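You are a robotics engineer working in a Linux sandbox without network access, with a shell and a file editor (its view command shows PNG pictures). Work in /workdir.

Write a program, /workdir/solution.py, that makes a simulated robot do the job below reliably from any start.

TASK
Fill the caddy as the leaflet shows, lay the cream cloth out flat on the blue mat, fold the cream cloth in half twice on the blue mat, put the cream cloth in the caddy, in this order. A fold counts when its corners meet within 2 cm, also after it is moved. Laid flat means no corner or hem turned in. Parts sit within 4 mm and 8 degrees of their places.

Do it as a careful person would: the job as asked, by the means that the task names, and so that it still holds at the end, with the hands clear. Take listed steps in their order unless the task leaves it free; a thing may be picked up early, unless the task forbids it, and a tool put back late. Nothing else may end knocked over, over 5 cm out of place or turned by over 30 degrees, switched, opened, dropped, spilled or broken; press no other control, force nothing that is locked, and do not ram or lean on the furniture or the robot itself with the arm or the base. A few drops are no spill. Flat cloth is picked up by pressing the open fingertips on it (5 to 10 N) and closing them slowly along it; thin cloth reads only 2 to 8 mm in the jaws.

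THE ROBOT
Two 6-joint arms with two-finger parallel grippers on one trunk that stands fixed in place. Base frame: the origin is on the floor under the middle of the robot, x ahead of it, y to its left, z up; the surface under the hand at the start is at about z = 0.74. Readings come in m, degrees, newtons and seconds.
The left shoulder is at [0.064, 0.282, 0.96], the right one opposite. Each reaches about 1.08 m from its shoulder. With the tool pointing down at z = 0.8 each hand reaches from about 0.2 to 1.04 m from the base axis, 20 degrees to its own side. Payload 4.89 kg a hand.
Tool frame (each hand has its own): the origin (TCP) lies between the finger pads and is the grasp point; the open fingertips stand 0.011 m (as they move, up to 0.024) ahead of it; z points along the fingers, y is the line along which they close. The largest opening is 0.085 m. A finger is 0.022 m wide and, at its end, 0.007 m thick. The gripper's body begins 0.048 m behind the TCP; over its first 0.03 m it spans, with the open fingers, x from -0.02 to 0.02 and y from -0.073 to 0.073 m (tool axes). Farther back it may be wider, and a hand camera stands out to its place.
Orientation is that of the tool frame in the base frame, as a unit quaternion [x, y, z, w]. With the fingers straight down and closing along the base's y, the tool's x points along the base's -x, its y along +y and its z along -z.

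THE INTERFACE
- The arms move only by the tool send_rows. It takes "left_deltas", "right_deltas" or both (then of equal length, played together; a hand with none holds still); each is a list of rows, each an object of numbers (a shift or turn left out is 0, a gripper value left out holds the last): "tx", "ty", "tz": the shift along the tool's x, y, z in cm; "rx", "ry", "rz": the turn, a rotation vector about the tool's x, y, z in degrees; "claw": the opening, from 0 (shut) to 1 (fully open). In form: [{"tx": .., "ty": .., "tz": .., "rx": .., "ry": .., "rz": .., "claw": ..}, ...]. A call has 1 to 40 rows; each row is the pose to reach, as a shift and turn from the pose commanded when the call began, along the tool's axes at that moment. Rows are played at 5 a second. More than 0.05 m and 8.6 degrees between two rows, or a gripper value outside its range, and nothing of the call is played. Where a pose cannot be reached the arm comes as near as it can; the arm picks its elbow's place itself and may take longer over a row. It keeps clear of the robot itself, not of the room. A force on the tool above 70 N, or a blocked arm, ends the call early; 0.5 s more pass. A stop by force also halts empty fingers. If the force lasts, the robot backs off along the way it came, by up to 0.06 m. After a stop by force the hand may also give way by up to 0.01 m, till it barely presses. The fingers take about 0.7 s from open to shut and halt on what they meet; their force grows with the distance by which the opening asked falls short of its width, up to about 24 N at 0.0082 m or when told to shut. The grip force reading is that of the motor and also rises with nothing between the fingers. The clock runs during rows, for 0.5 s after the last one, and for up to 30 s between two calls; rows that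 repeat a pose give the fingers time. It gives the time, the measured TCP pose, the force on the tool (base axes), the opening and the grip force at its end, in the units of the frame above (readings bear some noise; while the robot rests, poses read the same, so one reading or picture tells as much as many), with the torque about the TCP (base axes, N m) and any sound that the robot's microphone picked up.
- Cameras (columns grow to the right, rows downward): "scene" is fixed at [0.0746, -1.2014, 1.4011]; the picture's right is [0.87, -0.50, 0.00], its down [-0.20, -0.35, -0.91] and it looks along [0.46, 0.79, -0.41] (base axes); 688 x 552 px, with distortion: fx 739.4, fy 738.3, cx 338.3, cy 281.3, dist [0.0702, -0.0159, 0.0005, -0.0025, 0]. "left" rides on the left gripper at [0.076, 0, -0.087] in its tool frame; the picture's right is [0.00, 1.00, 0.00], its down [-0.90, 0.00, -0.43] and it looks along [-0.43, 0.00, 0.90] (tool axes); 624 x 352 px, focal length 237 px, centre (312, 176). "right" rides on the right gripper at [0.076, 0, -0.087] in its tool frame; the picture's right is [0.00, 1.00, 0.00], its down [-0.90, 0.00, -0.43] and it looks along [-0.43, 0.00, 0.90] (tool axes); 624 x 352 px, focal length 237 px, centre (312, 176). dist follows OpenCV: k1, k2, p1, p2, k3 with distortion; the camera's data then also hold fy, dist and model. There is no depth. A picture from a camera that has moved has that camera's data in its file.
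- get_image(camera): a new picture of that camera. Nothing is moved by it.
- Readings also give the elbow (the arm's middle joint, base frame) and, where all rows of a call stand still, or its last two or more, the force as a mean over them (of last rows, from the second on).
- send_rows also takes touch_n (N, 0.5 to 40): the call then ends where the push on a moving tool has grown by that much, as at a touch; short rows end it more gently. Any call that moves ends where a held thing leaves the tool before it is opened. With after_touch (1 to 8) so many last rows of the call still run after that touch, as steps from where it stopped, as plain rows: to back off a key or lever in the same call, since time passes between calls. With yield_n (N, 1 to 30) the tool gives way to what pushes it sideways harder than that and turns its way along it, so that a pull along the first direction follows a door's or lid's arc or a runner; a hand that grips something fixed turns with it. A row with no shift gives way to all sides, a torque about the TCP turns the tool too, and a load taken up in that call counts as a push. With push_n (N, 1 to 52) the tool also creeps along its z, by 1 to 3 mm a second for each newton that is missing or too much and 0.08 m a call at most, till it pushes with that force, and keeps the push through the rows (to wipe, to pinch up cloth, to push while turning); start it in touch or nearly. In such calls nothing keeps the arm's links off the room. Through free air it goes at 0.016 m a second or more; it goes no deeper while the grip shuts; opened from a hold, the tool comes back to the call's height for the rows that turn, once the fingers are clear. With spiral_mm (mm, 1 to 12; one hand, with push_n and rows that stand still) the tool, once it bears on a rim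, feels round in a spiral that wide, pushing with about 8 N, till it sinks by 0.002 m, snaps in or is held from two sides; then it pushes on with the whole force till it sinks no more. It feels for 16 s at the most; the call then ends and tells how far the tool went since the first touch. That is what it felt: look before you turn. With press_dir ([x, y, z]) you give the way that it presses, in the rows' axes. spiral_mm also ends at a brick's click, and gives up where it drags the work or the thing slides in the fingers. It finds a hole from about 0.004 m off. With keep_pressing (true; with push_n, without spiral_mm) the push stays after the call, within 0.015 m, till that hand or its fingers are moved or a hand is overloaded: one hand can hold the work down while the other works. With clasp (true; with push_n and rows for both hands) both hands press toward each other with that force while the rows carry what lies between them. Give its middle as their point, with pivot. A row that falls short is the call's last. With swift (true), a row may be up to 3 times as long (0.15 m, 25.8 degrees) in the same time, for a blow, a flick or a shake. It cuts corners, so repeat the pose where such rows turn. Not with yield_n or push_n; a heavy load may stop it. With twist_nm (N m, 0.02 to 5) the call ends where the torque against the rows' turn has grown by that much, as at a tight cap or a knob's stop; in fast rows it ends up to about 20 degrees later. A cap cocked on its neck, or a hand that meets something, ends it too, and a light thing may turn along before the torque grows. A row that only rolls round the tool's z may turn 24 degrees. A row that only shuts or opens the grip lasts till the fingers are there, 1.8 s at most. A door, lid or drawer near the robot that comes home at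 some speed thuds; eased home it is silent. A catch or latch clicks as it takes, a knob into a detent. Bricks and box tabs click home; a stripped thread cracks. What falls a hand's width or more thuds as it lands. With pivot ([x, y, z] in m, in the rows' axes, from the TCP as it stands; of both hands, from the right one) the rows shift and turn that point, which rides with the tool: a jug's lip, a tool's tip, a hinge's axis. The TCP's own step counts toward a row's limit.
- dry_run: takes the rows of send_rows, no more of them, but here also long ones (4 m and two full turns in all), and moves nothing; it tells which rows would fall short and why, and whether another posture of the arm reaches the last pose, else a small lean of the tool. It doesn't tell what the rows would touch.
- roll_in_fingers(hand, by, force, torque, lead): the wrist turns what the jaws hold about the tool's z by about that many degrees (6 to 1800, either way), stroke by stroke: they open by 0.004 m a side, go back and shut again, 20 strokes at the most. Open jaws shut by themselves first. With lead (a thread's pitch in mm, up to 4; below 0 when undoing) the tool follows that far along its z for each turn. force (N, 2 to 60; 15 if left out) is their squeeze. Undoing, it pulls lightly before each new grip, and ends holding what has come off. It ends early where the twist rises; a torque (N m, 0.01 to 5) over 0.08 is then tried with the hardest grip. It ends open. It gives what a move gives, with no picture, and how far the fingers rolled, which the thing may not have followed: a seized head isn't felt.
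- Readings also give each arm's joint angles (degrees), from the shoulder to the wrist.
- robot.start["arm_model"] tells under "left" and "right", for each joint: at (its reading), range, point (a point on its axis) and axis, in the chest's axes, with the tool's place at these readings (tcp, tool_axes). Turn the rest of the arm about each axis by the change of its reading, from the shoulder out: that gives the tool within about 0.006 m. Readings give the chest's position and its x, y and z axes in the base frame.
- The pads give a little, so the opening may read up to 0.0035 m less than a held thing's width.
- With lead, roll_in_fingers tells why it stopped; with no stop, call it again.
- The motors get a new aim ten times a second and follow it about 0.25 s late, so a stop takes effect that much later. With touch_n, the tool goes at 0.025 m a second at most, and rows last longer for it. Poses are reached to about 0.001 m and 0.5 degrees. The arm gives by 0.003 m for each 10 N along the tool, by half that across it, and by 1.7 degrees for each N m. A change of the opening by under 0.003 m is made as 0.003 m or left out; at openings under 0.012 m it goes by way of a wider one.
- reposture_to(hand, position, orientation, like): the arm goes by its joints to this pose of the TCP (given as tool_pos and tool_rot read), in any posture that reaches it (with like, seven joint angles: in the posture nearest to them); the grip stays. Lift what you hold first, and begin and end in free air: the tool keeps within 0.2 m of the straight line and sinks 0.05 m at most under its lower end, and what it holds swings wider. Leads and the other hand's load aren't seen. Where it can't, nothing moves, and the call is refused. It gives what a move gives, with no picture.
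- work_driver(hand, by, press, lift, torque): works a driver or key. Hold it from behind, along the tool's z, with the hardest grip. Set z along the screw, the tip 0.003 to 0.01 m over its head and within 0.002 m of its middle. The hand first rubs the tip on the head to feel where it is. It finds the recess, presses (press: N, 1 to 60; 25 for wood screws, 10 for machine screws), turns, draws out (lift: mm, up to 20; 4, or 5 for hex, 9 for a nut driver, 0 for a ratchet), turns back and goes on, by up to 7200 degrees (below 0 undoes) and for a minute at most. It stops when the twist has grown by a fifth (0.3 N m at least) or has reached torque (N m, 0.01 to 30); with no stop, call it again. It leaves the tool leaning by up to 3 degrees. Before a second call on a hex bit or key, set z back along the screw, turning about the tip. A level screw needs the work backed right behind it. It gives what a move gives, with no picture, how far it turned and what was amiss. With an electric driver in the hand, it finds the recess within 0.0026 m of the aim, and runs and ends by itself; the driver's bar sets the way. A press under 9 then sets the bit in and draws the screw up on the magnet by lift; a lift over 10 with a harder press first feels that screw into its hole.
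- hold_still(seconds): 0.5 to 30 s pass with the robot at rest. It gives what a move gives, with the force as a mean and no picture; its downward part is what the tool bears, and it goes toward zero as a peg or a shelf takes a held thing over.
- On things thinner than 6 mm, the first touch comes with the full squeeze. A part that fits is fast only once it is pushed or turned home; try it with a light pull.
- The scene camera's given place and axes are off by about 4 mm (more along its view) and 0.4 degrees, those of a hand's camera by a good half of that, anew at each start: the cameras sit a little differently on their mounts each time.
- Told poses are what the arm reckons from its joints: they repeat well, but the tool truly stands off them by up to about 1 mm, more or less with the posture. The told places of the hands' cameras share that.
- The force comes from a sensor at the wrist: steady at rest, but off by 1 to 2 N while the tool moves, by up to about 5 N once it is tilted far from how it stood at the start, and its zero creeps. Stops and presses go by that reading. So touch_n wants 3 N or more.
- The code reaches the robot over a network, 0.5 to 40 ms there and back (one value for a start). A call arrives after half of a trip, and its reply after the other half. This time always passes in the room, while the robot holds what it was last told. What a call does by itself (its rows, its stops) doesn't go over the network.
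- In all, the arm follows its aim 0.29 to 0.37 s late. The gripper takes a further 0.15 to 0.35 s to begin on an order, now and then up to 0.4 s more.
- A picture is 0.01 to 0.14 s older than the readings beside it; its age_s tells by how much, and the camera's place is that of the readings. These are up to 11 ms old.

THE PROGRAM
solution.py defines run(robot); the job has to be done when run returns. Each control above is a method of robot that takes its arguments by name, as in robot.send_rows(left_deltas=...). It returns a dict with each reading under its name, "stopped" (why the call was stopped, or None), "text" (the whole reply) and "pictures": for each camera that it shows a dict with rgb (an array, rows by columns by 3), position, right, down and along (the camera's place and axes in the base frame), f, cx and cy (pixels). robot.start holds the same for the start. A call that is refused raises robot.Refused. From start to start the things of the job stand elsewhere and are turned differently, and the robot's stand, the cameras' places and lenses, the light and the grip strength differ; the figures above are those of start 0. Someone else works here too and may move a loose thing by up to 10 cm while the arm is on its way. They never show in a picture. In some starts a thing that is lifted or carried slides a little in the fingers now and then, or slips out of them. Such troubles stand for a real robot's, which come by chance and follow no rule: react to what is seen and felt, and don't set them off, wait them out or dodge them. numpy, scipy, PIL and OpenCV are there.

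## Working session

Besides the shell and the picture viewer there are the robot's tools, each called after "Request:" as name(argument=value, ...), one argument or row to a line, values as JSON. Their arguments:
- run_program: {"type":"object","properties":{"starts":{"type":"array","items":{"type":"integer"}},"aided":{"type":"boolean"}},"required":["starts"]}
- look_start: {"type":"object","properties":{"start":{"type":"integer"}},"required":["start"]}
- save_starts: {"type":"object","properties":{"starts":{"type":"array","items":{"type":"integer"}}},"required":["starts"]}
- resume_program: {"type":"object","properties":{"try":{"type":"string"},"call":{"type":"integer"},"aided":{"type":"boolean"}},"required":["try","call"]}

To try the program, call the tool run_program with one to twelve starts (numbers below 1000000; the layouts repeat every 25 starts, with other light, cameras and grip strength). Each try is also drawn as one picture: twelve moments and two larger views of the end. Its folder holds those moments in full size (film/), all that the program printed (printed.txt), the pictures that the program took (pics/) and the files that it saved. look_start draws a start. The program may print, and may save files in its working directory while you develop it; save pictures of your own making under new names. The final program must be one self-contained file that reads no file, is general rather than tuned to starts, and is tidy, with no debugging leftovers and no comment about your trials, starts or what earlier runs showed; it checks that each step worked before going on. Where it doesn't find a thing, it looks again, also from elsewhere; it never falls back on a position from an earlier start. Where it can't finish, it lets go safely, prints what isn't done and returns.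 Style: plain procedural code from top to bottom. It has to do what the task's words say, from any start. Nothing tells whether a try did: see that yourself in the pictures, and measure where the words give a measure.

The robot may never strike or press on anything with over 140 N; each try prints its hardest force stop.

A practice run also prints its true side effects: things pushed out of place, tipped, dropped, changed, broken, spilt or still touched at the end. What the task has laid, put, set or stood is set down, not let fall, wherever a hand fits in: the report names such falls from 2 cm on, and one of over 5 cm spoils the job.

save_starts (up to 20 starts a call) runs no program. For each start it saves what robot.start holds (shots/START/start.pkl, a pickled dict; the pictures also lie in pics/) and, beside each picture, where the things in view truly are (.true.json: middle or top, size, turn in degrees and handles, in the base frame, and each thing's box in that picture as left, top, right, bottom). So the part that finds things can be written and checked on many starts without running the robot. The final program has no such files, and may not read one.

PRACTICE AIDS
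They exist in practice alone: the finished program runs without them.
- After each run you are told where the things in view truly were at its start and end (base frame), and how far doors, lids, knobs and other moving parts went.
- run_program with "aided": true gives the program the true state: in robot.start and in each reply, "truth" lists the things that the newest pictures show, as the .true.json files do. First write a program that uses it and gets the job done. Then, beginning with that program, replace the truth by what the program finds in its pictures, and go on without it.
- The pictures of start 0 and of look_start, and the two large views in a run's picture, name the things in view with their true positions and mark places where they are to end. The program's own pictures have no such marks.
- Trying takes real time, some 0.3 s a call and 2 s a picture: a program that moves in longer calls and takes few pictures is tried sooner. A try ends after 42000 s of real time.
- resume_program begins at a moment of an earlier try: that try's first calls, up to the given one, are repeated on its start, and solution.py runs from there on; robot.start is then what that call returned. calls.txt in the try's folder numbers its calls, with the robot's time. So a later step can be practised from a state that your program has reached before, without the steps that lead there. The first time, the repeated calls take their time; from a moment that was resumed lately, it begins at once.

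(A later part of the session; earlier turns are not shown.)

```bash
cd /workdir; cat src/10_head.py src/40_motion.py src/60_cloth.py src/90_run.py
```

```text
"""Fills the ironing caddy, lays the cloth flat on the mat, folds it twice and puts it in the caddy."""
from collections import namedtuple

import cv2
import numpy as np
from scipy.optimize import least_squares
from scipy.spatial.transform import Rotation as Rot

UP = np.array([0.0, 0.0, 1.0])
TABLE_Z, MAT_Z = 0.740, 0.744
MAT_HALF = np.array([0.18, 0.21])
CLOTH_SIZE = np.array([0.282, 0.340])
LEAFLET_HALF, LEAFLET_SLOPE = 0.21, np.array([0.45, 0.0, 0.893])
FULL_OPEN, PINCH = 0.085, 0.034
HANDS = {'left': 1, 'right': -1}

# The caddy, from the middle of its underside.
CADDY_HALF = np.array([0.15, 0.13])
RIM_Z, FLOOR_Z, PEG_Z = 0.035, 0.005, 0.0637
BIN_MIDDLE = np.array([-0.037, 0.0, FLOOR_Z])
BIN_HALF = np.array([0.107, 0.124])
HOLES = [((0.108, 0.094, RIM_Z), 0.022), ((0.108, 0.034, RIM_Z), 0.013), ((0.108, -0.028, RIM_Z), 0.018)]
PEG, PEG_RADIUS = np.array([0.111, -0.0914, 0.0]), 0.0153

# A part is a body of revolution made of convex pieces, each a list of (height, radius) in mm.
# grip: height of the TCP on it; seat: its foot's place in the caddy; mouth: the height at which it enters.
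Part = namedtuple('Part', 'name colours pieces height radius grip seat mouth')
PARTS = BOTTLE, STICK, BRUSH, ROLL, STOPPER = [
    Part('starch bottle', ('blue', 'white'),
         [[(0, 20.7), (84.8, 20.8), (89.8, 19.2), (100, 12)], [(104, 13.3), (124.5, 13.3), (126, 12)]],
         0.126, 0.021, 0.084, (0.108, 0.094, FLOOR_Z), RIM_Z),
    Part('stain stick', ('yellow',), [[(0, 10), (1.8, 11.7), (63, 11.7)], [(63, 12.2), (90.7, 12.2), (92.2, 10.7)]],
         0.092, 0.012, 0.075, (0.108, 0.034, FLOOR_Z), RIM_Z),
    Part('clothes brush', ('brown', 'dark'),
         [[(0, 13), (3.6, 16.5), (32, 16.5), (45, 11.7)], [(45, 11.7), (62, 11.7)],
          [(62, 11.7), (72.6, 17.8), (81.8, 17.8)], [(81.8, 17.2), (105.6, 20.4)]],
         0.106, 0.020, 0.085, (0.108, -0.028, FLOOR_Z), RIM_Z),
    Part('lint roll', ('green',), [[(0, 23), (100, 23)], [(99.5, 16), (99.6, 16)]],
         0.100, 0.023, 0.080, PEG + UP * FLOOR_Z, PEG_Z),
    Part('stopper', ('orange',), [[(0, 14), (14, 14)], [(14, 23.5), (23.5, 23.5), (25, 22)]],
         0.025, 0.0235, 0.036, PEG + UP * (FLOOR_Z + 0.086), FLOOR_Z + 0.100),
]
ROLL_GRIP = 0.0405  # The roll is a soft tube: squeezed harder than to this opening, it no longer fits its peg.

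# Means and spreads of log(red/green), log(blue/green) and log brightness relative to the table's.
COLOURS = {
    'table': ((0.42, -0.10, 0.0), (0.07, 0.07, 0.45)),
    'mat': ((-0.20, 0.18, 0.0), (0.06, 0.06, 0.45)),
    'cloth': ((0.05, -0.17, 0.6), (0.05, 0.05, 0.40)),
    'white': ((0.02, -0.06, 0.7), (0.05, 0.05, 0.40)),
    'dark': ((0.02, -0.05, -0.8), (0.07, 0.09, 0.55)),
    'blue': ((-0.50, 0.40, -0.2), (0.13, 0.10, 0.45)),
    'yellow': ((0.26, -1.35, -0.1), (0.10, 0.38, 0.50)),
    'brown': ((0.47, -0.46, -0.7), (0.10, 0.13, 0.40)),
    'green': ((-0.37, -0.30, -0.1), (0.10, 0.10, 0.60)),
    'orange': ((0.70, -0.80, 0.1), (0.12, 0.20, 0.45)),
}

# What the program has learnt so far: the robot, its last reply, the cameras' corrections, mat and caddy.
S = {}


class Trouble(Exception):
    """A step did not work; the message says how."""


# ---------------------------------------------------------------- geometry

def unit(v):
    v = np.asarray(v, float)
    return v / np.linalg.norm(v)


def at(xy, z):
    return np.array([xy[0], xy[1], z], float)


def turn(axis, degrees):
    return Rot.from_euler(axis, degrees, degrees=True)


def down(yaw=0.0, lean=0.0, roll=0.0):
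    """Fingers down, closing along y; lean points them toward +x, roll toward +y, then yaw turns all that."""
    return turn('z', yaw) * turn('x', roll) * turn('y', 180 - lean)


def ahead(opening):
    """How far the fingertips stand ahead of the TCP."""
    return 0.024 - 0.013 * (opening / FULL_OPEN) ** 2.6


def heading(v):
    return np.degrees(np.arctan2(v[1], v[0]))


def grid(*axes):
    return np.stack(np.meshgrid(*axes, indexing='ij'), -1)




# ---------------------------------------------------------------- moving

def reading(hand, name):
    return np.array(S['now'][f'{hand}_{name}'], float)


def pose(hand):
    return reading(hand, 'tool_pos'), Rot.from_quat(reading(hand, 'tool_rot'))


def width(hand):
    return float(reading(hand, 'gripper_width'))


def play(paths, **options):
    """Plays rows of (place, rotation, opening) for one or both hands. Tells whether it ended on a touch."""
    count = max(len(path) for path in paths.values())
    for first in range(0, count, 40):
        for hand, path in paths.items():
            tcp, axes = pose(hand)
            options[hand + '_deltas'] = rows = []
            for k in range(first, min(first + 40, count)):
                place, rot, opening = path[min(k, len(path) - 1)]
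                place = within_reach(hand, place, rot, 0)
                numbers = *axes.inv().apply(place - tcp) * 100, *(axes.inv() * rot).as_rotvec(degrees=True)
                rows.append(dict(zip(('tx', 'ty', 'tz', 'rx', 'ry', 'rz'), map(float, numbers))))
                if opening is not None:
                    rows[-1]['claw'] = float(np.clip(opening / FULL_OPEN, 0, 1))
        try:
            S['now'] = S['robot'].send_rows(**options)
        except S['robot'].Refused as refusal:
            raise Trouble(f'a move was refused: {refusal}')
        stopped = S['now']['stopped']
        if stopped and 'as much as was asked' in stopped:
            return True
        if stopped:
            raise Trouble(stopped)
    return False


def move(goals, step=0.045, **options):
    """Takes one or both hands along straight lines through lists of (place, rotation, opening).

    None keeps a value. Tells whether the move ended on a touch."""
    paths = {hand: [(*pose(hand), None)] for hand in goals}
    for k in range(max(len(way) for way in goals.values())):
        legs = {}
        for hand, way in goals.items():
            (start, before, _), (place, rot, opening) = paths[hand][-1], way[min(k, len(way) - 1)]
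            turns = [(down().inv() * r).as_rotvec(degrees=True) for r in (before, before if rot is None else rot)]
            legs[hand] = np.array([start, start if place is None else place]), np.array(turns), opening
        count = 1 + int(max(max(np.linalg.norm(places[1] - places[0]) / step, np.linalg.norm(turns[1] - turns[0]) / 8)
                            for places, turns, _ in legs.values()))
        for hand, (places, turns, opening) in legs.items():
            paths[hand] += [(place, down() * Rot.from_rotvec(twist, degrees=True), opening) for place, twist
                            in zip(np.linspace(*places, count + 1)[1:], np.linspace(*turns, count + 1)[1:])]
    if play({hand: path[1:] for hand, path in paths.items()}, **options):
        return True
    for hand, path in paths.items():
        miss = (pose(hand)[0] - path[-1][0])[:2 if 'push_n' in options else 3]
        if np.linalg.norm(miss) > 0.012:
            log('short', hand, miss, S['now']['text'][:300])
            raise Trouble(f'the {hand} hand fell short of its goal')
    return False


def stay(hand, opening, rows=3):
    return [(*pose(hand), opening)] * rows


def way_to(hand, place, rot, opening, height=0.94):
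    """Waypoints that lead up, across in front of the leaflet, and down to a pose."""
    start = pose(hand)[0]
    if np.linalg.norm((place - start)[:2]) < 0.02 and (pose(hand)[1].inv() * rot).magnitude() < 0.1:
        return [(place, rot, opening)]
    first, last = (at(p, max(p[2], height)) for p in (start, place))
    front = S['mat'][0] + 0.16 if 'mat' in S else np.inf
    before, after = (np.minimum(p, (front, np.inf, np.inf)) for p in (first, last))
    return [(first, None, None), (before, None, opening), (after, rot, opening), (last, rot, opening),
            (place, rot, opening)]


def send(hand, place, rot, opening=FULL_OPEN):
    """Takes a hand to a pose and the other one out of its way."""
    other = 'left' if hand == 'right' else 'right'
    goals = {hand: way_to(hand, place, rot, opening)}
    side = HANDS[other]
    if side * (pose(other)[0][1] - place[1]) < 0.33 or pose(other)[0][2] < 0.92:
        y = side * max(side * pose(other)[0][1], side * place[1] + 0.36)
        goals[other] = way_to(other, np.array([0.56, np.clip(y, -0.62, 0.52), 0.98]), down(), FULL_OPEN)
    move(goals)


def look(hand):
    reply = S['robot'].get_image(camera=hand)
    dump(hand, reply)  # DEV
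    return prepared(reply['pictures'][hand], width(hand), S['mount'][hand])


def look_from(hand, place, rot):
    send(hand, within_reach(hand, place, rot), rot)
    return look(hand)


def reach_left(hand, place, rot):
    """By how much the arm could stretch further at this pose; below 0 where it is out of reach."""
    side, fingers = HANDS[hand], rot.apply(UP)
    wrist = place - 0.242 * fingers - (0.06, 0.42 * side, 0.96)
    bearing = np.arctan2(wrist[1], wrist[0]) + side * np.arcsin(0.133 / max(np.hypot(*wrist[:2]), 0.14))
    across = np.array([-np.sin(bearing), np.cos(bearing), 0])
    return 0.817 - np.linalg.norm(wrist - across * (wrist @ across) - 0.1 * unit(np.cross(fingers, across)))


def within_reach(hand, place, rot, spare=0.008):
    """The place, drawn in toward the arm as far as it has to be."""
    for _ in range(10):
        lack = spare - reach_left(hand, place, rot)
        if lack <= 0:
            break
        place = place - (lack + 0.0005) * unit(at(place[:2] - (0.06, 0.42 * HANDS[hand]), 0))
    return place


def hand_points(opening):
    """Points on the outside of the fingers, the gripper's body and the camera, in the tool's axes."""
    half = opening / 2
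    flank = [(half, ahead(opening)), (half + 0.008, ahead(opening)), (half + 0.016, -0.015), (half + 0.03, -0.035),
             (0.073, -0.05), (0.06, -0.09)]
    return np.array([(x, side * y, z) for side in (-1, 1) for x in (-0.011, 0.011) for y, z in flank]
                    + [(x, 0, z) for x in (-0.04, 0.04) for z in (-0.08, -0.14, -0.2)]
                    + [(x, y, z) for x, z in ((0.06, -0.08), (0.095, -0.075)) for y in (-0.025, 0, 0.025)])


def clearance(points, skip=None):
    """How far the nearest of the points is from the leaflet, the caddy, a heap of cloth and the parts but skip."""
    points = points.reshape(-1, 3)
    place, rot = S['caddy']
    local = rot.inv().apply(points - place)
    outside = (np.abs(local[:, :2]) - CADDY_HALF).max(1)
    inside = (BIN_HALF - np.abs(local - BIN_MIDDLE)[:, :2]).min(1)
    gaps = [from_leaflet(points), np.max([outside, inside, local[:, 2] - RIM_Z], 0).min()]
    if area_of(S['cloth']) < 0.7 * CLOTH_SIZE.prod():
        low, high = at(S['cloth'].min(0), 0), at(S['cloth'].max(0), TABLE_Z + 0.05)
        gaps.append(np.maximum(low - points, points - high).max(1).min())
    for part in PARTS:
        if part is not skip and part.name in S['parts']:
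            place, rot = S['parts'][part.name]
            x, y, z = rot.inv().apply(points - place).T
            gaps.append(np.max([np.hypot(x, y) - part.radius, z - part.height, -z], 0).min())
    return min(gaps)


# ---------------------------------------------------------------- handling cloth

def fingertips(hand, tip, rot, opening):
    """The waypoint that sets the fingertips down on a place. The hand tilts in the pads' plane if it has to reach."""
    ways = []
    for tilt in (0, 5, -5, 10, -10, 15, -15, 20, -20, 25, -25, 30, -30, 35, -35):
        axes = rot * turn('y', tilt)
        place = tip - axes.apply(UP * ahead(opening)) + UP * 0.011 * abs(axes.apply((1, 0, 0))[2])
        ways.append((min(reach_left(hand, place, axes), 0.012), place, axes))
    return *max(ways, key=lambda way: way[0])[1:], opening


def tip_of(hand):
    tcp, axes = pose(hand)
    return tcp + axes.apply(UP * ahead(width(hand)))


def cloth_floor(xy):
    """The height of flat cloth under a fingertip at this place."""
    return 0.001 + (MAT_Z if on_mat(xy, 0.012) else TABLE_Z)


def press(spots, opening, force):
    """Presses fingertips on the cloth; spots gives a place and a rotation for each hand."""
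    goals = {hand: fingertips(hand, at(xy, cloth_floor(xy)), rot, opening) for hand, (xy, rot) in spots.items()}
    move({hand: [(place + UP * rise, rot, opening) for rise in (0.04, 0.012, 0.003)]
          for hand, (place, rot, _) in goals.items()})
    for _ in range(6):
        play({hand: stay(hand, opening) for hand in spots}, push_n=force)
        if all(reading(hand, 'contact_force')[2] > 0.6 * force for hand in spots):
            return
    raise Trouble('the fingertips did not meet the cloth')


def holds_cloth(hand):
    return 0.0008 < width(hand) < 0.014 and reading(hand, 'finger_force') > 1.5


def check_hold(hands):
    if not all(holds_cloth(hand) for hand in hands):
        raise Trouble('the cloth is not in the fingers')


def pinch(spots):
    """Pinches up a ridge of cloth with each hand."""
    press(spots, PINCH, 7)
    play({hand: sum((stay(hand, opening, 1) for opening in (0.027, 0.020, 0.0135)), []) + stay(hand, 0.007, 4)
          for hand in spots}, push_n=7)
    log('  7mm', [(width(h), reading(h, 'finger_force')) for h in spots])
    play({hand: stay(hand, 0, 1) for hand in spots})
    log('  pinched', [(width(h), reading(h, 'finger_force')) for h in spots])
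    check_hold(spots)


def drag(spots, shifts, force=4):
    """Presses shut fingertips on the cloth and draws them along, but never from the table against the mat's edge."""
    press({hand: (xy, fingertips(hand, at(xy + shifts[hand], TABLE_Z), rot, 0)[1]) for hand, (xy, rot) in spots.items()},
          0, force)
    goals = {}
    for hand in spots:
        way = np.linspace(0, 1, 30)[:, None] * at(shifts[hand], 0)
        blocked = on_mat(tip_of(hand) + way, 0.013) & ~on_mat(tip_of(hand), 0.009)
        goals[hand] = [(pose(hand)[0] + way[max(np.argmax(blocked) - 1, 0) if blocked.any() else -1], None, None)]
    move(goals, step=0.008, push_n=force)
    move({hand: [(pose(hand)[0] + UP * 0.04, None, None)] for hand in spots})


def side_by_side(x, y, z, spread, lean=0.0, opening=0.0):
    """Waypoints for both hands, closing along x with their cameras outward."""
    return {hand: fingertips(hand, np.array([x, y + side * spread / 2, z]), turn('y', -lean) * down(-90 * side), opening)
            for hand, side in HANDS.items()}


def together(*stages, **options):
    """Takes the hands through stages, each of which holds a waypoint for each hand."""
    return move({hand: [stage[hand] for stage in stages] for hand in stages[0]}, **options)


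def see_cloth(middle):
    """The cloth's outline from both hands' cameras."""
    views = side_by_side(middle[0], middle[1], 0.93, 0.24, opening=FULL_OPEN)
    move({hand: way_to(hand, *view) for hand, view in views.items()})
    outline = cloth_outline(*[look(hand) for hand in HANDS])
    if outline is None:
        raise Trouble('the cloth is not where it was')
    S['cloth'] = outline
    log('  cloth', area_of(outline), cloth_report(corners_of(outline)))
    return outline


# ---------------------------------------------------------------- laying the cloth flat

def stretch(outline):
    """Draws the far corners of a crumpled cloth away from the rest and from each other."""
    corners = corners_of(outline)
    x = corners[[0, 3], 0].mean() + CLOTH_SIZE[0]
    y = S['mat'][1] - CLOTH_SIZE[1] / 2 if on_mat(corners[1:3], -0.02).all() else corners[1, 1] + 0.005
    goals = {'right': (x, y), 'left': (x, y + CLOTH_SIZE[1])}
    starts = {'right': corners[1], 'left': corners[2]}
    drag({hand: (starts[hand] - (0.014, 0.02 * side), down(-90 * side)) for hand, side in HANDS.items()},
         {hand: goals[hand] - starts[hand] for hand in HANDS}, 6)


def lay_out(outline):
    """Hangs the cloth from its far corners and draws it onto the mat."""
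    inset = 0.045
    _, right, left, _ = corners_of(outline)
    along = unit(left - right)
    outward = np.array([along[1], -along[0]])
    spots, full = {}, CLOTH_SIZE[1] - 0.003
    for (hand, side), corner in zip(HANDS.items(), (left, right)):
        for margin in (0.024, 0.03, 0.018, 0.036, 0.042, 0.048, 0.054):
            spots[hand] = corner - outward * inset - along * side * margin, down(heading(outward) - 90 * side)
            if on_mat(spots[hand][0], 0.014) == on_mat(spots[hand][0], -0.006):
                break
        full -= margin
    pinch(spots)
    (x, y), spread = np.mean([tip_of(hand) for hand in HANDS], 0)[:2], np.linalg.norm(tip_of('left') - tip_of('right'))
    hang, flap = CLOTH_SIZE[0] - inset - PINCH / 2, inset - PINCH / 2
    near, middle = S['mat'][:2] - (MAT_HALF[0] + 0.005, 0)
    together({hand: (pose(hand)[0] + UP * 0.03, None, 0) for hand in HANDS},
             side_by_side(x - 0.06, y, 0.77 + hang, min(spread, full)),
             side_by_side(near - 0.03, middle, 0.77 + hang, full), step=0.035)
    log('  hang', cloth_report())
    check_hold(HANDS)
    end = near + hang + 0.01
    together(*[side_by_side(x, middle, z, full, lean) for x, z, lean in
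               ((near - 0.02, MAT_Z + hang, 0), (end - 0.07, 0.805, 10), (end, 0.805, 25))], step=0.025)
    together(side_by_side(end - 0.025, middle, MAT_Z + flap, full, 25), side_by_side(end - 0.045, middle, 0.754, full, 10),
             step=0.01)
    move({hand: stay(hand, 0.03) + [(pose(hand)[0] + UP * 0.06, None, None)] for hand in HANDS})


def smooth(outline):
    """Draws the far corners outward, which opens the pinched ridges."""
    corners = corners_of(outline)
    spots, shifts, slack = {}, {}, CLOTH_SIZE[1] - (corners[2, 1] - corners[1, 1])
    for (hand, side), corner in zip(HANDS.items(), corners[[2, 1]]):
        edge = edge_at(outline, corner - (0.05, side * 0.022), np.array([1.0, 0]))
        spots[hand] = edge - (0.012, 0), down(-90 * side)
        goal = max(corners[[0, 3], 0].max() + CLOTH_SIZE[0] + 0.005, S['mat'][0] + 0.125)
        shifts[hand] = np.array([goal - edge[0], side * min(0.005 + slack / 2, 0.02)])
    drag(spots, shifts)


def is_flat(outline):
    corners = corners_of(outline)
    sides = np.linalg.norm(corners - np.roll(corners, 1, 0), axis=1)
    log('  sides', sides * 1000)
    return (np.abs(sides - np.tile(CLOTH_SIZE[::-1], 2)) < 0.009).all() and area_of(outline) > 0.92 * CLOTH_SIZE.prod()


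def lay_flat():
    locate_cloth()
    outline = see_cloth(S['cloth'].mean(0) + (0.03, 0))
    for _ in range(2):
        if area_of(outline) < 0.65 * CLOTH_SIZE.prod():
            stretch(outline)
            outline = see_cloth(outline.mean(0) + (0.05, 0.04))
        lay_out(outline)
        outline = see_cloth(S['mat'])
        for _ in range(3):
            smooth(outline)
            outline = see_cloth(S['mat'])
            if is_flat(outline):
                return outline
    raise Trouble('the cloth does not lie flat')


# ---------------------------------------------------------------- folding the cloth

def first_fold(outline):
    """Lifts the cloth by its middle line and lays it down doubled, the open edge toward the robot."""
    corners = corners_of(outline)
    ends = {'right': corners[:2].mean(0), 'left': corners[2:].mean(0)}
    along = unit(ends['left'] - ends['right'])
    pinch({hand: (edge_at(outline, ends[hand], side * along) - side * 0.018 * along, down(heading(along) - 90 - 90 * side))
           for hand, side in HANDS.items()})
    log('  mid', cloth_report(), [tip_of(h) - S['mat'] for h in HANDS])
    (x, y), spread = np.mean([tip_of(hand) for hand in HANDS], 0)[:2], np.linalg.norm(tip_of('left') - tip_of('right'))
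    hang, near, middle = (CLOTH_SIZE[0] - PINCH) / 2, S['mat'][0] - 0.18, S['mat'][1]
    together(side_by_side(x, y, 0.76 + hang, spread), side_by_side(near - 0.03, middle, 0.76 + hang, spread), step=0.03)
    log('  hang', cloth_report())
    check_hold(HANDS)
    end = near + hang + 0.02
    together(*[side_by_side(x, middle, z, spread, lean) for x, z, lean in
               ((near - 0.01, MAT_Z + hang, 0), (end - 0.05, 0.79, -15), (end, 0.753, -30))], step=0.015)
    log('  laid', cloth_report())
    together(*[side_by_side(x, middle, z, spread, lean, 0.015) for x, z, lean in
               [(end, 0.753, -30)] * 2 + [(end + 0.03, 0.78, -30), (end + 0.03, 0.82, -20)]], step=0.015)


def in_line(hands, y, z, roll=0.0, opening=0.0):
    """Waypoints for both hands one behind the other, closing along y; hands gives each one's x, shift in y and lean."""
    return {hand: fingertips(hand, np.array([x, y + shift, z]), down(0, lean, roll), opening)
            for hand, (x, shift, lean) in hands.items()}


def second_fold(outline):
    """Lifts the doubled cloth by its middle and lays it down, the ends toward the caddy."""
    corners = corners_of(outline)
    middle = corners.mean(0)
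    near, far = (edge_at(outline, middle, np.array([sign, 0]))[0] for sign in (-1, 1))
    hang, y = (CLOTH_SIZE[1] - PINCH) / 2, corners[[0, 3], 1].mean() - 0.007
    A, a, B, b, skew = S['V2']  # DEV
    travel = hang + 0.06
    plans = []
    for first, second in (('left', 'right'), ('right', 'left')):
        hands = {first: (near + a, 0, A), second: (far - b, skew, B)}
        for start in S['mat'][1] + np.arange(-0.19, -0.06, 0.02):
            stages = (start, 0.92, 0), (start + travel, 0.756, -20), (start + travel + 0.02, 0.84, -10)
            reach = min(reach_left(hand, (x, y, z) - down(0, lean, roll).apply(UP * ahead(0)), down(0, lean, roll))
                        for hand, (x, _, lean) in hands.items() for y, z, roll in stages)
            plans.append((min(reach, 0.03), hands, start))
    _, hands, start = max(plans, key=lambda plan: plan[0])
    log('  plan', _, list(hands), start - S['mat'][1], 'near', near - S['mat'][0], 'width', far - near)
    together({hand: fingertips(hand, np.array([x + (0.03 if x > middle[0] else -0.03), y + 0.13 * HANDS[hand], 0.9]),
                               down(0, lean), PINCH)
              for hand, (x, _, lean) in hands.items()}, in_line(hands, y, 0.80, opening=PINCH))
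    look(list(hands)[0])  # DEV
    pinch({hand: ((x, y + shift), down(0, lean)) for hand, (x, shift, lean) in hands.items()})
    log('  mid', cloth_report(), [tip_of(h) - S['mat'] for h in HANDS])
    for lead, extra, pull in S['paths']:  # DEV
        hands = {hand: (x + (pull if x > middle[0] else 0), shift, lean) for hand, (x, shift, lean) in hands.items()}
        together(in_line(hands, tip_of('left')[1], 0.765 + hang), in_line(hands, start, 0.762 + hang), step=0.02)
        log('  hang', cloth_report(), [(width(h), reading(h, 'finger_force')) for h in hands])
        check_hold(HANDS)
        end = start + hang + lead + extra
        together(in_line(hands, start + lead, MAT_Z + hang), in_line(hands, end - 0.03 - extra, 0.79, -10),
                 in_line(hands, end, 0.755, -20), step=0.012)
        log('  laid', pull, extra, cloth_report())
    together(*[in_line(hands, y, z, roll, 0.02) for y, z, roll in
               [(end, 0.755, -20)] * 2 + [(end + 0.02, 0.785, -20), (end + 0.02, 0.84, -10)]], step=0.015)
    move({hand: [(at(pose(hand)[0] + (0, 0.12 * side, 0), 0.94), None, None)] for hand, side in HANDS.items()})


# ---------------------------------------------------------------- putting the cloth in the caddy

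def gather_end(edge):
    """Takes all layers at the folded cloth's end: one finger stands on the cloth, the other pushes the edges up to it."""
    gap, roll = 0.06, 2
    press({'right': (edge + (0, gap / 2 - 0.006), down(0, 0, roll))}, gap, 8)
    for _ in range(4):
        force, torque = reading('right', 'contact_force'), reading('right', 'torque')
        lopsided = (torque[0] - 0.02 * force[1]) / force[2] / (gap / 2 + 0.003)
        log('  lopsided', roll, lopsided)
        if abs(lopsided) < 0.5:
            break
        roll += np.sign(lopsided)
        play({'right': [(pose('right')[0], down(0, 0, roll), gap)] * 4}, push_n=8)
    tcp, axes = pose('right')
    play({'right': [(tcp + (0, (gap - opening) / 2, 0), axes, opening)
                    for opening in np.r_[np.linspace(gap, 0.016, 6)[1:], 0.016, 0.016]]}, push_n=8)
    play({'right': [(pose('right')[0] + (0, 0.002, 0), axes, 0.009)] * 4}, push_n=4)
    log('  9mm', width('right'), reading('right', 'finger_force'))
    play({'right': stay('right', 0, 1)})
    log('  gathered', width('right'), reading('right', 'finger_force'), cloth_report())
    check_hold(['right'])


def stow(outline):
    """Draws the folded cloth by its end over the caddy's wall and lays it in the bin."""
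    corners = corners_of(outline)
    inset = 0.05
    edge = edge_at(outline, np.array([corners[0, 0] + inset, corners[:, 1].mean()]), np.array([0, -1.0]))
    send('right', at(edge, 0.86), down(), 0.06)
    gather_end(edge)
    place, rot = S['caddy']
    middle = place + rot.apply(BIN_MIDDLE)

    def over_bin(y, z, roll=0, opening=0.0):
        return fingertips('right', at(middle + rot.apply((inset - 0.07, y, 0)), z), rot * down(0, 0, roll), opening)

    move({'right': [(pose('right')[0] + (0, -0.01, 0.024), None, 0), over_bin(0.17, 0.81, 10), over_bin(0.10, 0.81, 10),
                    over_bin(0.03, 0.79, 10)]}, step=0.015)
    log('  over', cloth_report())
    check_hold(['right'])
    z, end = S['V3']  # DEV
    move({'right': [over_bin(-0.02, 0.775, 10), over_bin(end, z)]}, step=0.015)
    log('  laid', width('right'), reading('right', 'finger_force'), cloth_report())
    move({'right': [over_bin(end, z, 0, 0.016)] * 2
          + [over_bin(end + 0.008 - opening / 2, z, 0, opening) for opening in (0.026, 0.036, 0.046, 0.056, 0.056)]
          + [over_bin(end - 0.02, z, 0, 0.056) for z in (0.79, 0.85)]}, step=0.015)
    look_from('right', middle + (0.02, 0, 0.17), down(0, -20))
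    log('  END', cloth_report())


# ---------------------------------------------------------------- the job

def run(robot):
    S.clear()
    S.update(robot=robot, now=robot.start, mount={hand: np.zeros(6) for hand in HANDS}, parts={}, filled=0)
    try:
        survey()
        fill_caddy()
        lay_flat()
    except Trouble as trouble:
        log('GAVE UP', trouble)
        print('Not done:', trouble)
```

```bash
cd /workdir; cat dev/z1.py dev/devlog.py dev/c1.py dev/build.py
```

```text
def runno():
    return int(os.getcwd().split('runs/')[-1][:3])

def gather(edge, gap, last):
    roll = 2
    press({'right': (edge + (0, gap / 2 - 0.006), down(0, 0, roll))}, gap, 8)
    for _ in range(4):
        force, torque = reading('right', 'contact_force'), reading('right', 'torque')
        lopsided = (torque[0] - 0.02 * force[1]) / force[2] / (gap / 2 + 0.003)
        log('  lopsided', roll, lopsided)
        if abs(lopsided) < 0.5:
            break
        roll += np.sign(lopsided)
        play({'right': [(pose('right')[0], down(0, 0, roll), gap)] * 4}, push_n=8)
    tcp, axes = pose('right')
    play({'right': [(tcp + (0, (gap - opening) / 2, 0), axes, opening)
                    for opening in np.r_[np.arange(gap - 0.007, last + 0.003, -0.007), [last] * 4]]}, push_n=8)
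    log('  last', width('right'), reading('right', 'finger_force'))
    play({'right': stay('right', 0, 1)})
    log('  gathered', width('right'), reading('right', 'finger_force'), cloth_report())

def truth_corners():
    return np.array(cloth_truth()['own_corners'])[[1, 2, 3, 0]]

def run(robot):
    restore(robot, SRC)
    outline = S['cloth'] = see_cloth(S['mat'] - (0.09, 0, 0))
    gap, release = VAR[runno() % len(VAR)]
    corners = corners_of(outline)
    x = corners.mean(0)[0]
    edge = edge_at(outline, corners.mean(0), np.array([0, -1.0]))
    send('right', at(edge, 0.86), down(), gap)
    gather(edge, gap, 0.007)
    L = 0.34 - (gap - 0.006)
    my = S['mat'][1]
    y0 = my - 0.16
    def P(y, z, roll=0, opening=0.0):
        return fingertips('right', np.array([x, y, z]), down(0, 0, roll), opening)
    move({'right': [P(edge[1] + gap, 0.80), P(my - 0.03, MAT_Z + L - 0.06), P(my - 0.03, MAT_Z + L + 0.03), P(y0 - 0.02, MAT_Z + L + 0.025)]}, step=0.025)
    log('hang', cloth_report()); robot.get_image(camera='scene')
    move({'right': [P(y0 + 0.04, MAT_Z + L - 0.005), P(y0 + 0.24, MAT_Z + L - 0.19)]}, step=0.015)
    log('laid', cloth_report()); robot.get_image(camera='scene'); look('right')
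    C = truth_corners()
    far_end = C[2:, :2].mean(0)
    x = far_end[0] + (x - C[:2, 0].mean())
    yf = far_end[1] + gap - 0.006
    move({'right': [P(y0 + 0.17, 0.85), P(yf + 0.03, 0.79), P(yf, 0.759 if release == 0 else 0.757, release)]}, step=0.012)
    log('placed', cloth_report()); robot.get_image(camera='scene')
    z = 0.759 if release == 0 else 0.757
    if release == 0:
        move({'right': [P(yf, z, 0, 0.016)] * 2 + [P(yf + 0.008 - o / 2, z, 0, o) for o in np.arange(0.026, gap + 0.007, 0.01)] + [P(yf - gap / 2 + 0.005, zz, 0, gap) for zz in (z, 0.79, 0.85)]}, step=0.015)
    else:
        move({'right': [P(yf, z, release, 0.016)] * 3 + [P(yf + 0.03, 0.79, release, 0.016), P(yf + 0.03, 0.86, 0, 0.03)]}, step=0.015)
    look_from('right', np.array([x + 0.02, yf + 0.02, 0.88]), down(0, -20))
    log('released', cloth_report()); robot.get_image(camera='scene')
SRC = '045_start18/d015*'
VAR = [(0.06, 0), (0.04, 0), (0.04, -30)]


import os, time
np.set_printoptions(precision=4, suppress=True, linewidth=200)
_NAMES = {'starch bottle': 'blue starch bottle', 'stain stick': 'yellow stain stick', 'clothes brush': 'round clothes brush', 'lint roll': 'green lint roll', 'stopper': 'orange stopper'}
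def log(*a):
    t = S['now']['time'] if 'now' in S else 0
    line = f'{t:6.1f} ' + ' '.join(f'{x:.4g}' if isinstance(x, float) else str(x) for x in a)
    if 'robot' in S:
        with open('log.txt', 'a') as f: f.write(line + '\n')
    elif S.get('verbose'): print(line)
def truth_of(part, place, rot):
    name = _NAMES[part.name] if part else 'caddy'
    T = [t for t in S.get('truth') or [] if t['name'] == name and 'centre' in t]
    if not T: return ''
    c = middle_of(part, place, rot) if part else place + UP * 0.032
    return f"| err {np.round((c - T[0]['centre']) * 1000, 1)} tilt {T[0]['tilt']}"
def true_cloth():
    T = [t for t in S.get('truth') or S['now'].get('truth') or [] if t['name'] == 'cream cloth']
    return T[0] if T else None
def variant():
    return int(os.getcwd().split('start')[-1]) // 25
def dump(hand, reply):
    import pickle, inspect
    S['truth'] = reply.get('truth')
    S['n'] = S.get('n', 0) + 1
    d = {k: v for k, v in S.items() if k not in ('robot', 'now', 'held')}
    d['now'] = {k: v for k, v in S['now'].items() if k not in ('pictures', 'arm_model')}
    if 'held' in S: d['held'] = (S['held'][0], S['held'][1].name, *S['held'][2:])
    who = [f.function for f in inspect.stack()[2:5] if f.function != 'look_from'][0]
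    pickle.dump((hand, dict(reply['pictures'][hand]), d), open(f"d{S['n']:03d}_{who}.pkl", 'wb'))
def restore(robot, f):
    import pickle, glob
    d = pickle.load(open(sorted(glob.glob('/workdir/runs/' + f))[-1], 'rb'))[2]
    S.clear(); S.update(d); S.update(robot=robot, now=robot.start)
    if 'held' in S: S['held'] = (S['held'][0], {p.name: p for p in PARTS}[S['held'][1]], *S['held'][2:])
def cloth_truth():
    T = [t for t in (S['now'].get('truth') or []) if t['name'] == 'cream cloth']
    T = T or [t for t in (S.get('truth') or []) if t['name'] == 'cream cloth']
    return T[0] if T else None
def cloth_report(seen=None):
    t = cloth_truth()
    if t is None: return ''
    C = np.array(t['own_corners'])[[1, 2, 3, 0]]
    s = f"true {np.round((C - S['mat']) * 1000).astype(int).tolist()} open {t['lies_open']} top {t['top_z']}"
    D = np.linalg.norm(C[:, None] - C[None], axis=-1) * 1000
    if D.max() < 120:
        return f"at {np.round((C.mean(0) - S['mat']) * 1000).astype(int).tolist()} {np.round((C - C.mean(0)) * 1000).astype(int).tolist()} top {t['top_z']} SPREAD {D.max():.0f}"
    elif D[0, 1] < 150: s += f" PAIRS {np.round((C[0] - C[1])[:2] * 1000)} {np.round((C[3] - C[2])[:2] * 1000)}"
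    else: s += f" sides {D[0,1]:.0f} {D[1,2]:.0f} {D[2,3]:.0f} {D[3,0]:.0f}"
    if seen is not None: s += f" seen-true {np.round((seen - C[:, :2]) * 1000).astype(int).tolist()}"
    return s
def quick_start(robot):
    """skips the parts: mat, caddy from the truth, cameras calibrated on the mat"""
    S.clear()
    S.update(robot=robot, now=robot.start, mount={hand: np.zeros(6) for hand in HANDS}, parts={}, filled=0)
    S['mat'] = np.array([t for t in robot.start['truth'] if t['name'] == 'blue mat'][0]['top'])
    S['caddy'] = at(S['mat'][:2] + (-0.015, -0.37), TABLE_Z), Rot.identity()
    for hand, side in HANDS.items():
        calibrate(hand, mat_outline, S['mat'], Rot.identity(), (0.0003, 0.0003, 0, 0, 0, 0),
              [((0, 0.05 * side, 0.24), down(0, -20)), ((0, 0.02 * side, 0.19), down(-90 * side, -10)), ((0, 0.02 * side, 0.19), down(-45 * side, 5))])
def spread_true():
    C = np.array(cloth_truth()['own_corners'])
    return np.linalg.norm(C[:, None] - C[None], axis=-1).max()

def run(robot):
    quick_start(robot)
    n = int(os.getcwd().split('start')[-1])
    k = STARTS.index(n)
    S['V2'] = (-2, -0.002, -22, 0.018, [-0.004, 0, 0.004][k % 3])
    S['paths'] = [(0.02, 0.04, 0), (0.02, 0.04, 0.004), (0.02, 0.04, 0.003)]
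    S['V3'] = (0.757, -0.06)
    log('VARIANT', S['V2'], S['V3'])
    try:
        outline = lay_flat()
        log('FOLD1'); first_fold(outline)
        outline = see_cloth(S['mat'] - (0.09, 0, 0))
        log('FOLD2'); second_fold(outline)
        outline = see_cloth(np.array(cloth_truth()['own_corners']).mean(0) + (0.07, 0.08, 0))
        if spread_true() < 0.05:
            log('STOW'); stow(outline)
    except Trouble as trouble:
        log('GAVE UP', trouble)
STARTS = [4, 9, 18, 20, 22, 3, 34, 43, 29, 47, 68, 45]
"""build.py dev [extra files replacing 90_run] | build.py final"""
import glob, sys, re, ast
files = sorted(glob.glob('/workdir/src/*.py'))
if sys.argv[1] == 'dev':
    s = ''.join(open(f).read() for f in files + ['/workdir/dev/devlog.py'] + sys.argv[2:])
else:
    s = ''.join(open(f).read() for f in files)
    drop = set()
    for n in ast.walk(ast.parse(s)):
        if isinstance(n, ast.Expr) and isinstance(n.value, ast.Call) and getattr(n.value.func, 'id', '') == 'log':
            drop |= set(range(n.lineno, n.end_lineno + 1))
    s = ''.join(l for k, l in enumerate(s.splitlines(True), 1) if k not in drop and '# DEV' not in l)
compile(s, 'solution.py', 'exec')
open('/workdir/solution.py', 'w').write(s)
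print(len(s.splitlines()), 'lines')
```

Request:
resume_program(
  try="045_start18",
  call=47,
  aided=true,
)

```text
start 18: the program ran to its end; ended at 126 s after 19 calls; force stops 0; side effects: none; picture: runs/046_start18/film.png
truly, at the start (base frame, m): blue starch bottle middle [0.941, 0.138, 0.803], turned 56.0 degrees; yellow stain stick middle [0.891, 0.354, 0.786], turned -137.0 degrees; round clothes brush middle [0.9, 0.267, 0.793], turned 124.0 degrees; green lint roll middle [0.96, 0.354, 0.79], turned 3.0 degrees; orange stopper middle [0.848, 0.174, 0.752], turned -172.0 degrees; cream cloth middle [0.667, 0.247, 0.739], its own corners [[0.544, 0.43, 0.715], [0.547, 0.09, 0.698], [0.795, 0.07, 0.745], [0.809, 0.411, 0.741]], 96% lying open; blue mat top [0.775, -0.105, 0.744], turned -90.0 degrees; caddy top [0.723, -0.475, 0.744], turned -90.0 degrees
truly, at the end (base frame, m): blue starch bottle middle [0.941, 0.138, 0.803], turned 56.0 degrees; yellow stain stick middle [0.891, 0.354, 0.786], turned -137.0 degrees; round clothes brush middle [0.9, 0.267, 0.793], turned 124.0 degrees; green lint roll middle [0.96, 0.354, 0.79], turned 3.0 degrees; orange stopper middle [0.848, 0.174, 0.752], turned -172.0 degrees; cream cloth middle [0.681, -0.203, 0.758], its own corners [[0.622, -0.278, 0.745], [0.616, -0.238, 0.794], [0.605, -0.242, 0.745], [0.655, -0.296, 0.746]], 21% lying open; blue mat top [0.775, -0.105, 0.744], turned -90.0 degrees; caddy top [0.723, -0.475, 0.744], turned -90.0 degrees; caddy middle [0.76, -0.475, 0.772], turned -90.0 degrees
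```

```bash
cd /workdir; cat runs/046_start18/log.txt; ls runs/046_start18 runs/046_start18/pics | head -60; cat dev/sheet.py
```

```text
  87.2   cloth 0.04718 true [[-162, -160, 1], [-159, -167, 1], [-157, 169, 1], [-162, 182, 1]] open 0.52 top 0.757 PAIRS [-3.  7.] [-5. 13.] seen-true [[4, -6], [138, 1], [135, -1], [1, -1]]
  95.0   lopsided 2 0.05158
  97.3   last 0.0077 13.8
 102.9   gathered 0.0077 13.7 true [[-151, -155, 28], [-151, -165, 4], [-157, 169, 1], [-164, 178, 1]] open 0.5 top 0.772 PAIRS [ 0. 10.] [-7.  9.]
 108.2 hang true [[-106, -128, 336], [-158, -175, 326], [-130, -225, 9], [-143, -198, 5]] open 0.09 top 1.09 PAIRS [52. 47.] [-13.  27.]
 113.6 laid true [[-84, 113, 109], [-158, 77, 112], [-120, -191, 2], [-154, -173, 1]] open 0.32 top 0.878 PAIRS [74. 36.] [-34.  18.]
 118.8 placed at [-148, -157, 15] [[-9, 32, 40], [-14, 19, -14], [28, -34, -13], [-6, -17, -14]] top 0.799 SPREAD 93
 126.1 released at [-150, -159, 14] [[-9, 26, 36], [-20, 22, -13], [30, -32, -12], [-3, -15, -13]] top 0.794 SPREAD 85
runs/046_start18:
calls.txt
d016_see_cloth.pkl
d017_see_cloth.pkl
d018_run.pkl
d019_run.pkl
film
film.png
log.txt
pics
printed.txt
solution.py

runs/046_start18/pics:
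061_right.json
061_right.png
063_left.json
063_left.png
064_right.json
064_right.png
073_scene.json
073_scene.png
075_scene.json
075_scene.png
076_right.json
076_right.png
078_scene.json
078_scene.png
082_right.json
082_right.png
083_scene.json
083_scene.png
import cv2, numpy as np, sys
def sheet(files, cols, out, scale=1.0):
    ims=[cv2.imread(f) for f in files]
    ims=[cv2.resize(i,None,fx=scale,fy=scale,interpolation=cv2.INTER_AREA if scale<1 else cv2.INTER_CUBIC) for i in ims]
    h=max(i.shape[0] for i in ims); w=max(i.shape[1] for i in ims)
    rows=(len(ims)+cols-1)//cols
    S=np.zeros((rows*h,cols*w,3),np.uint8)
    for k,i in enumerate(ims):
        cv2.putText(i,'/'.join(files[k].split('/')[-3:]).replace('pics/',''),(3,14),0,0.45,(0,255,255),1)
        S[k//cols*h:k//cols*h+i.shape[0],k%cols*w:k%cols*w+i.shape[1]]=i
    cv2.imwrite(out,S)
if __name__=='__main__':
    sheet(sys.argv[4:],int(sys.argv[2]),sys.argv[1],float(sys.argv[3]))
```

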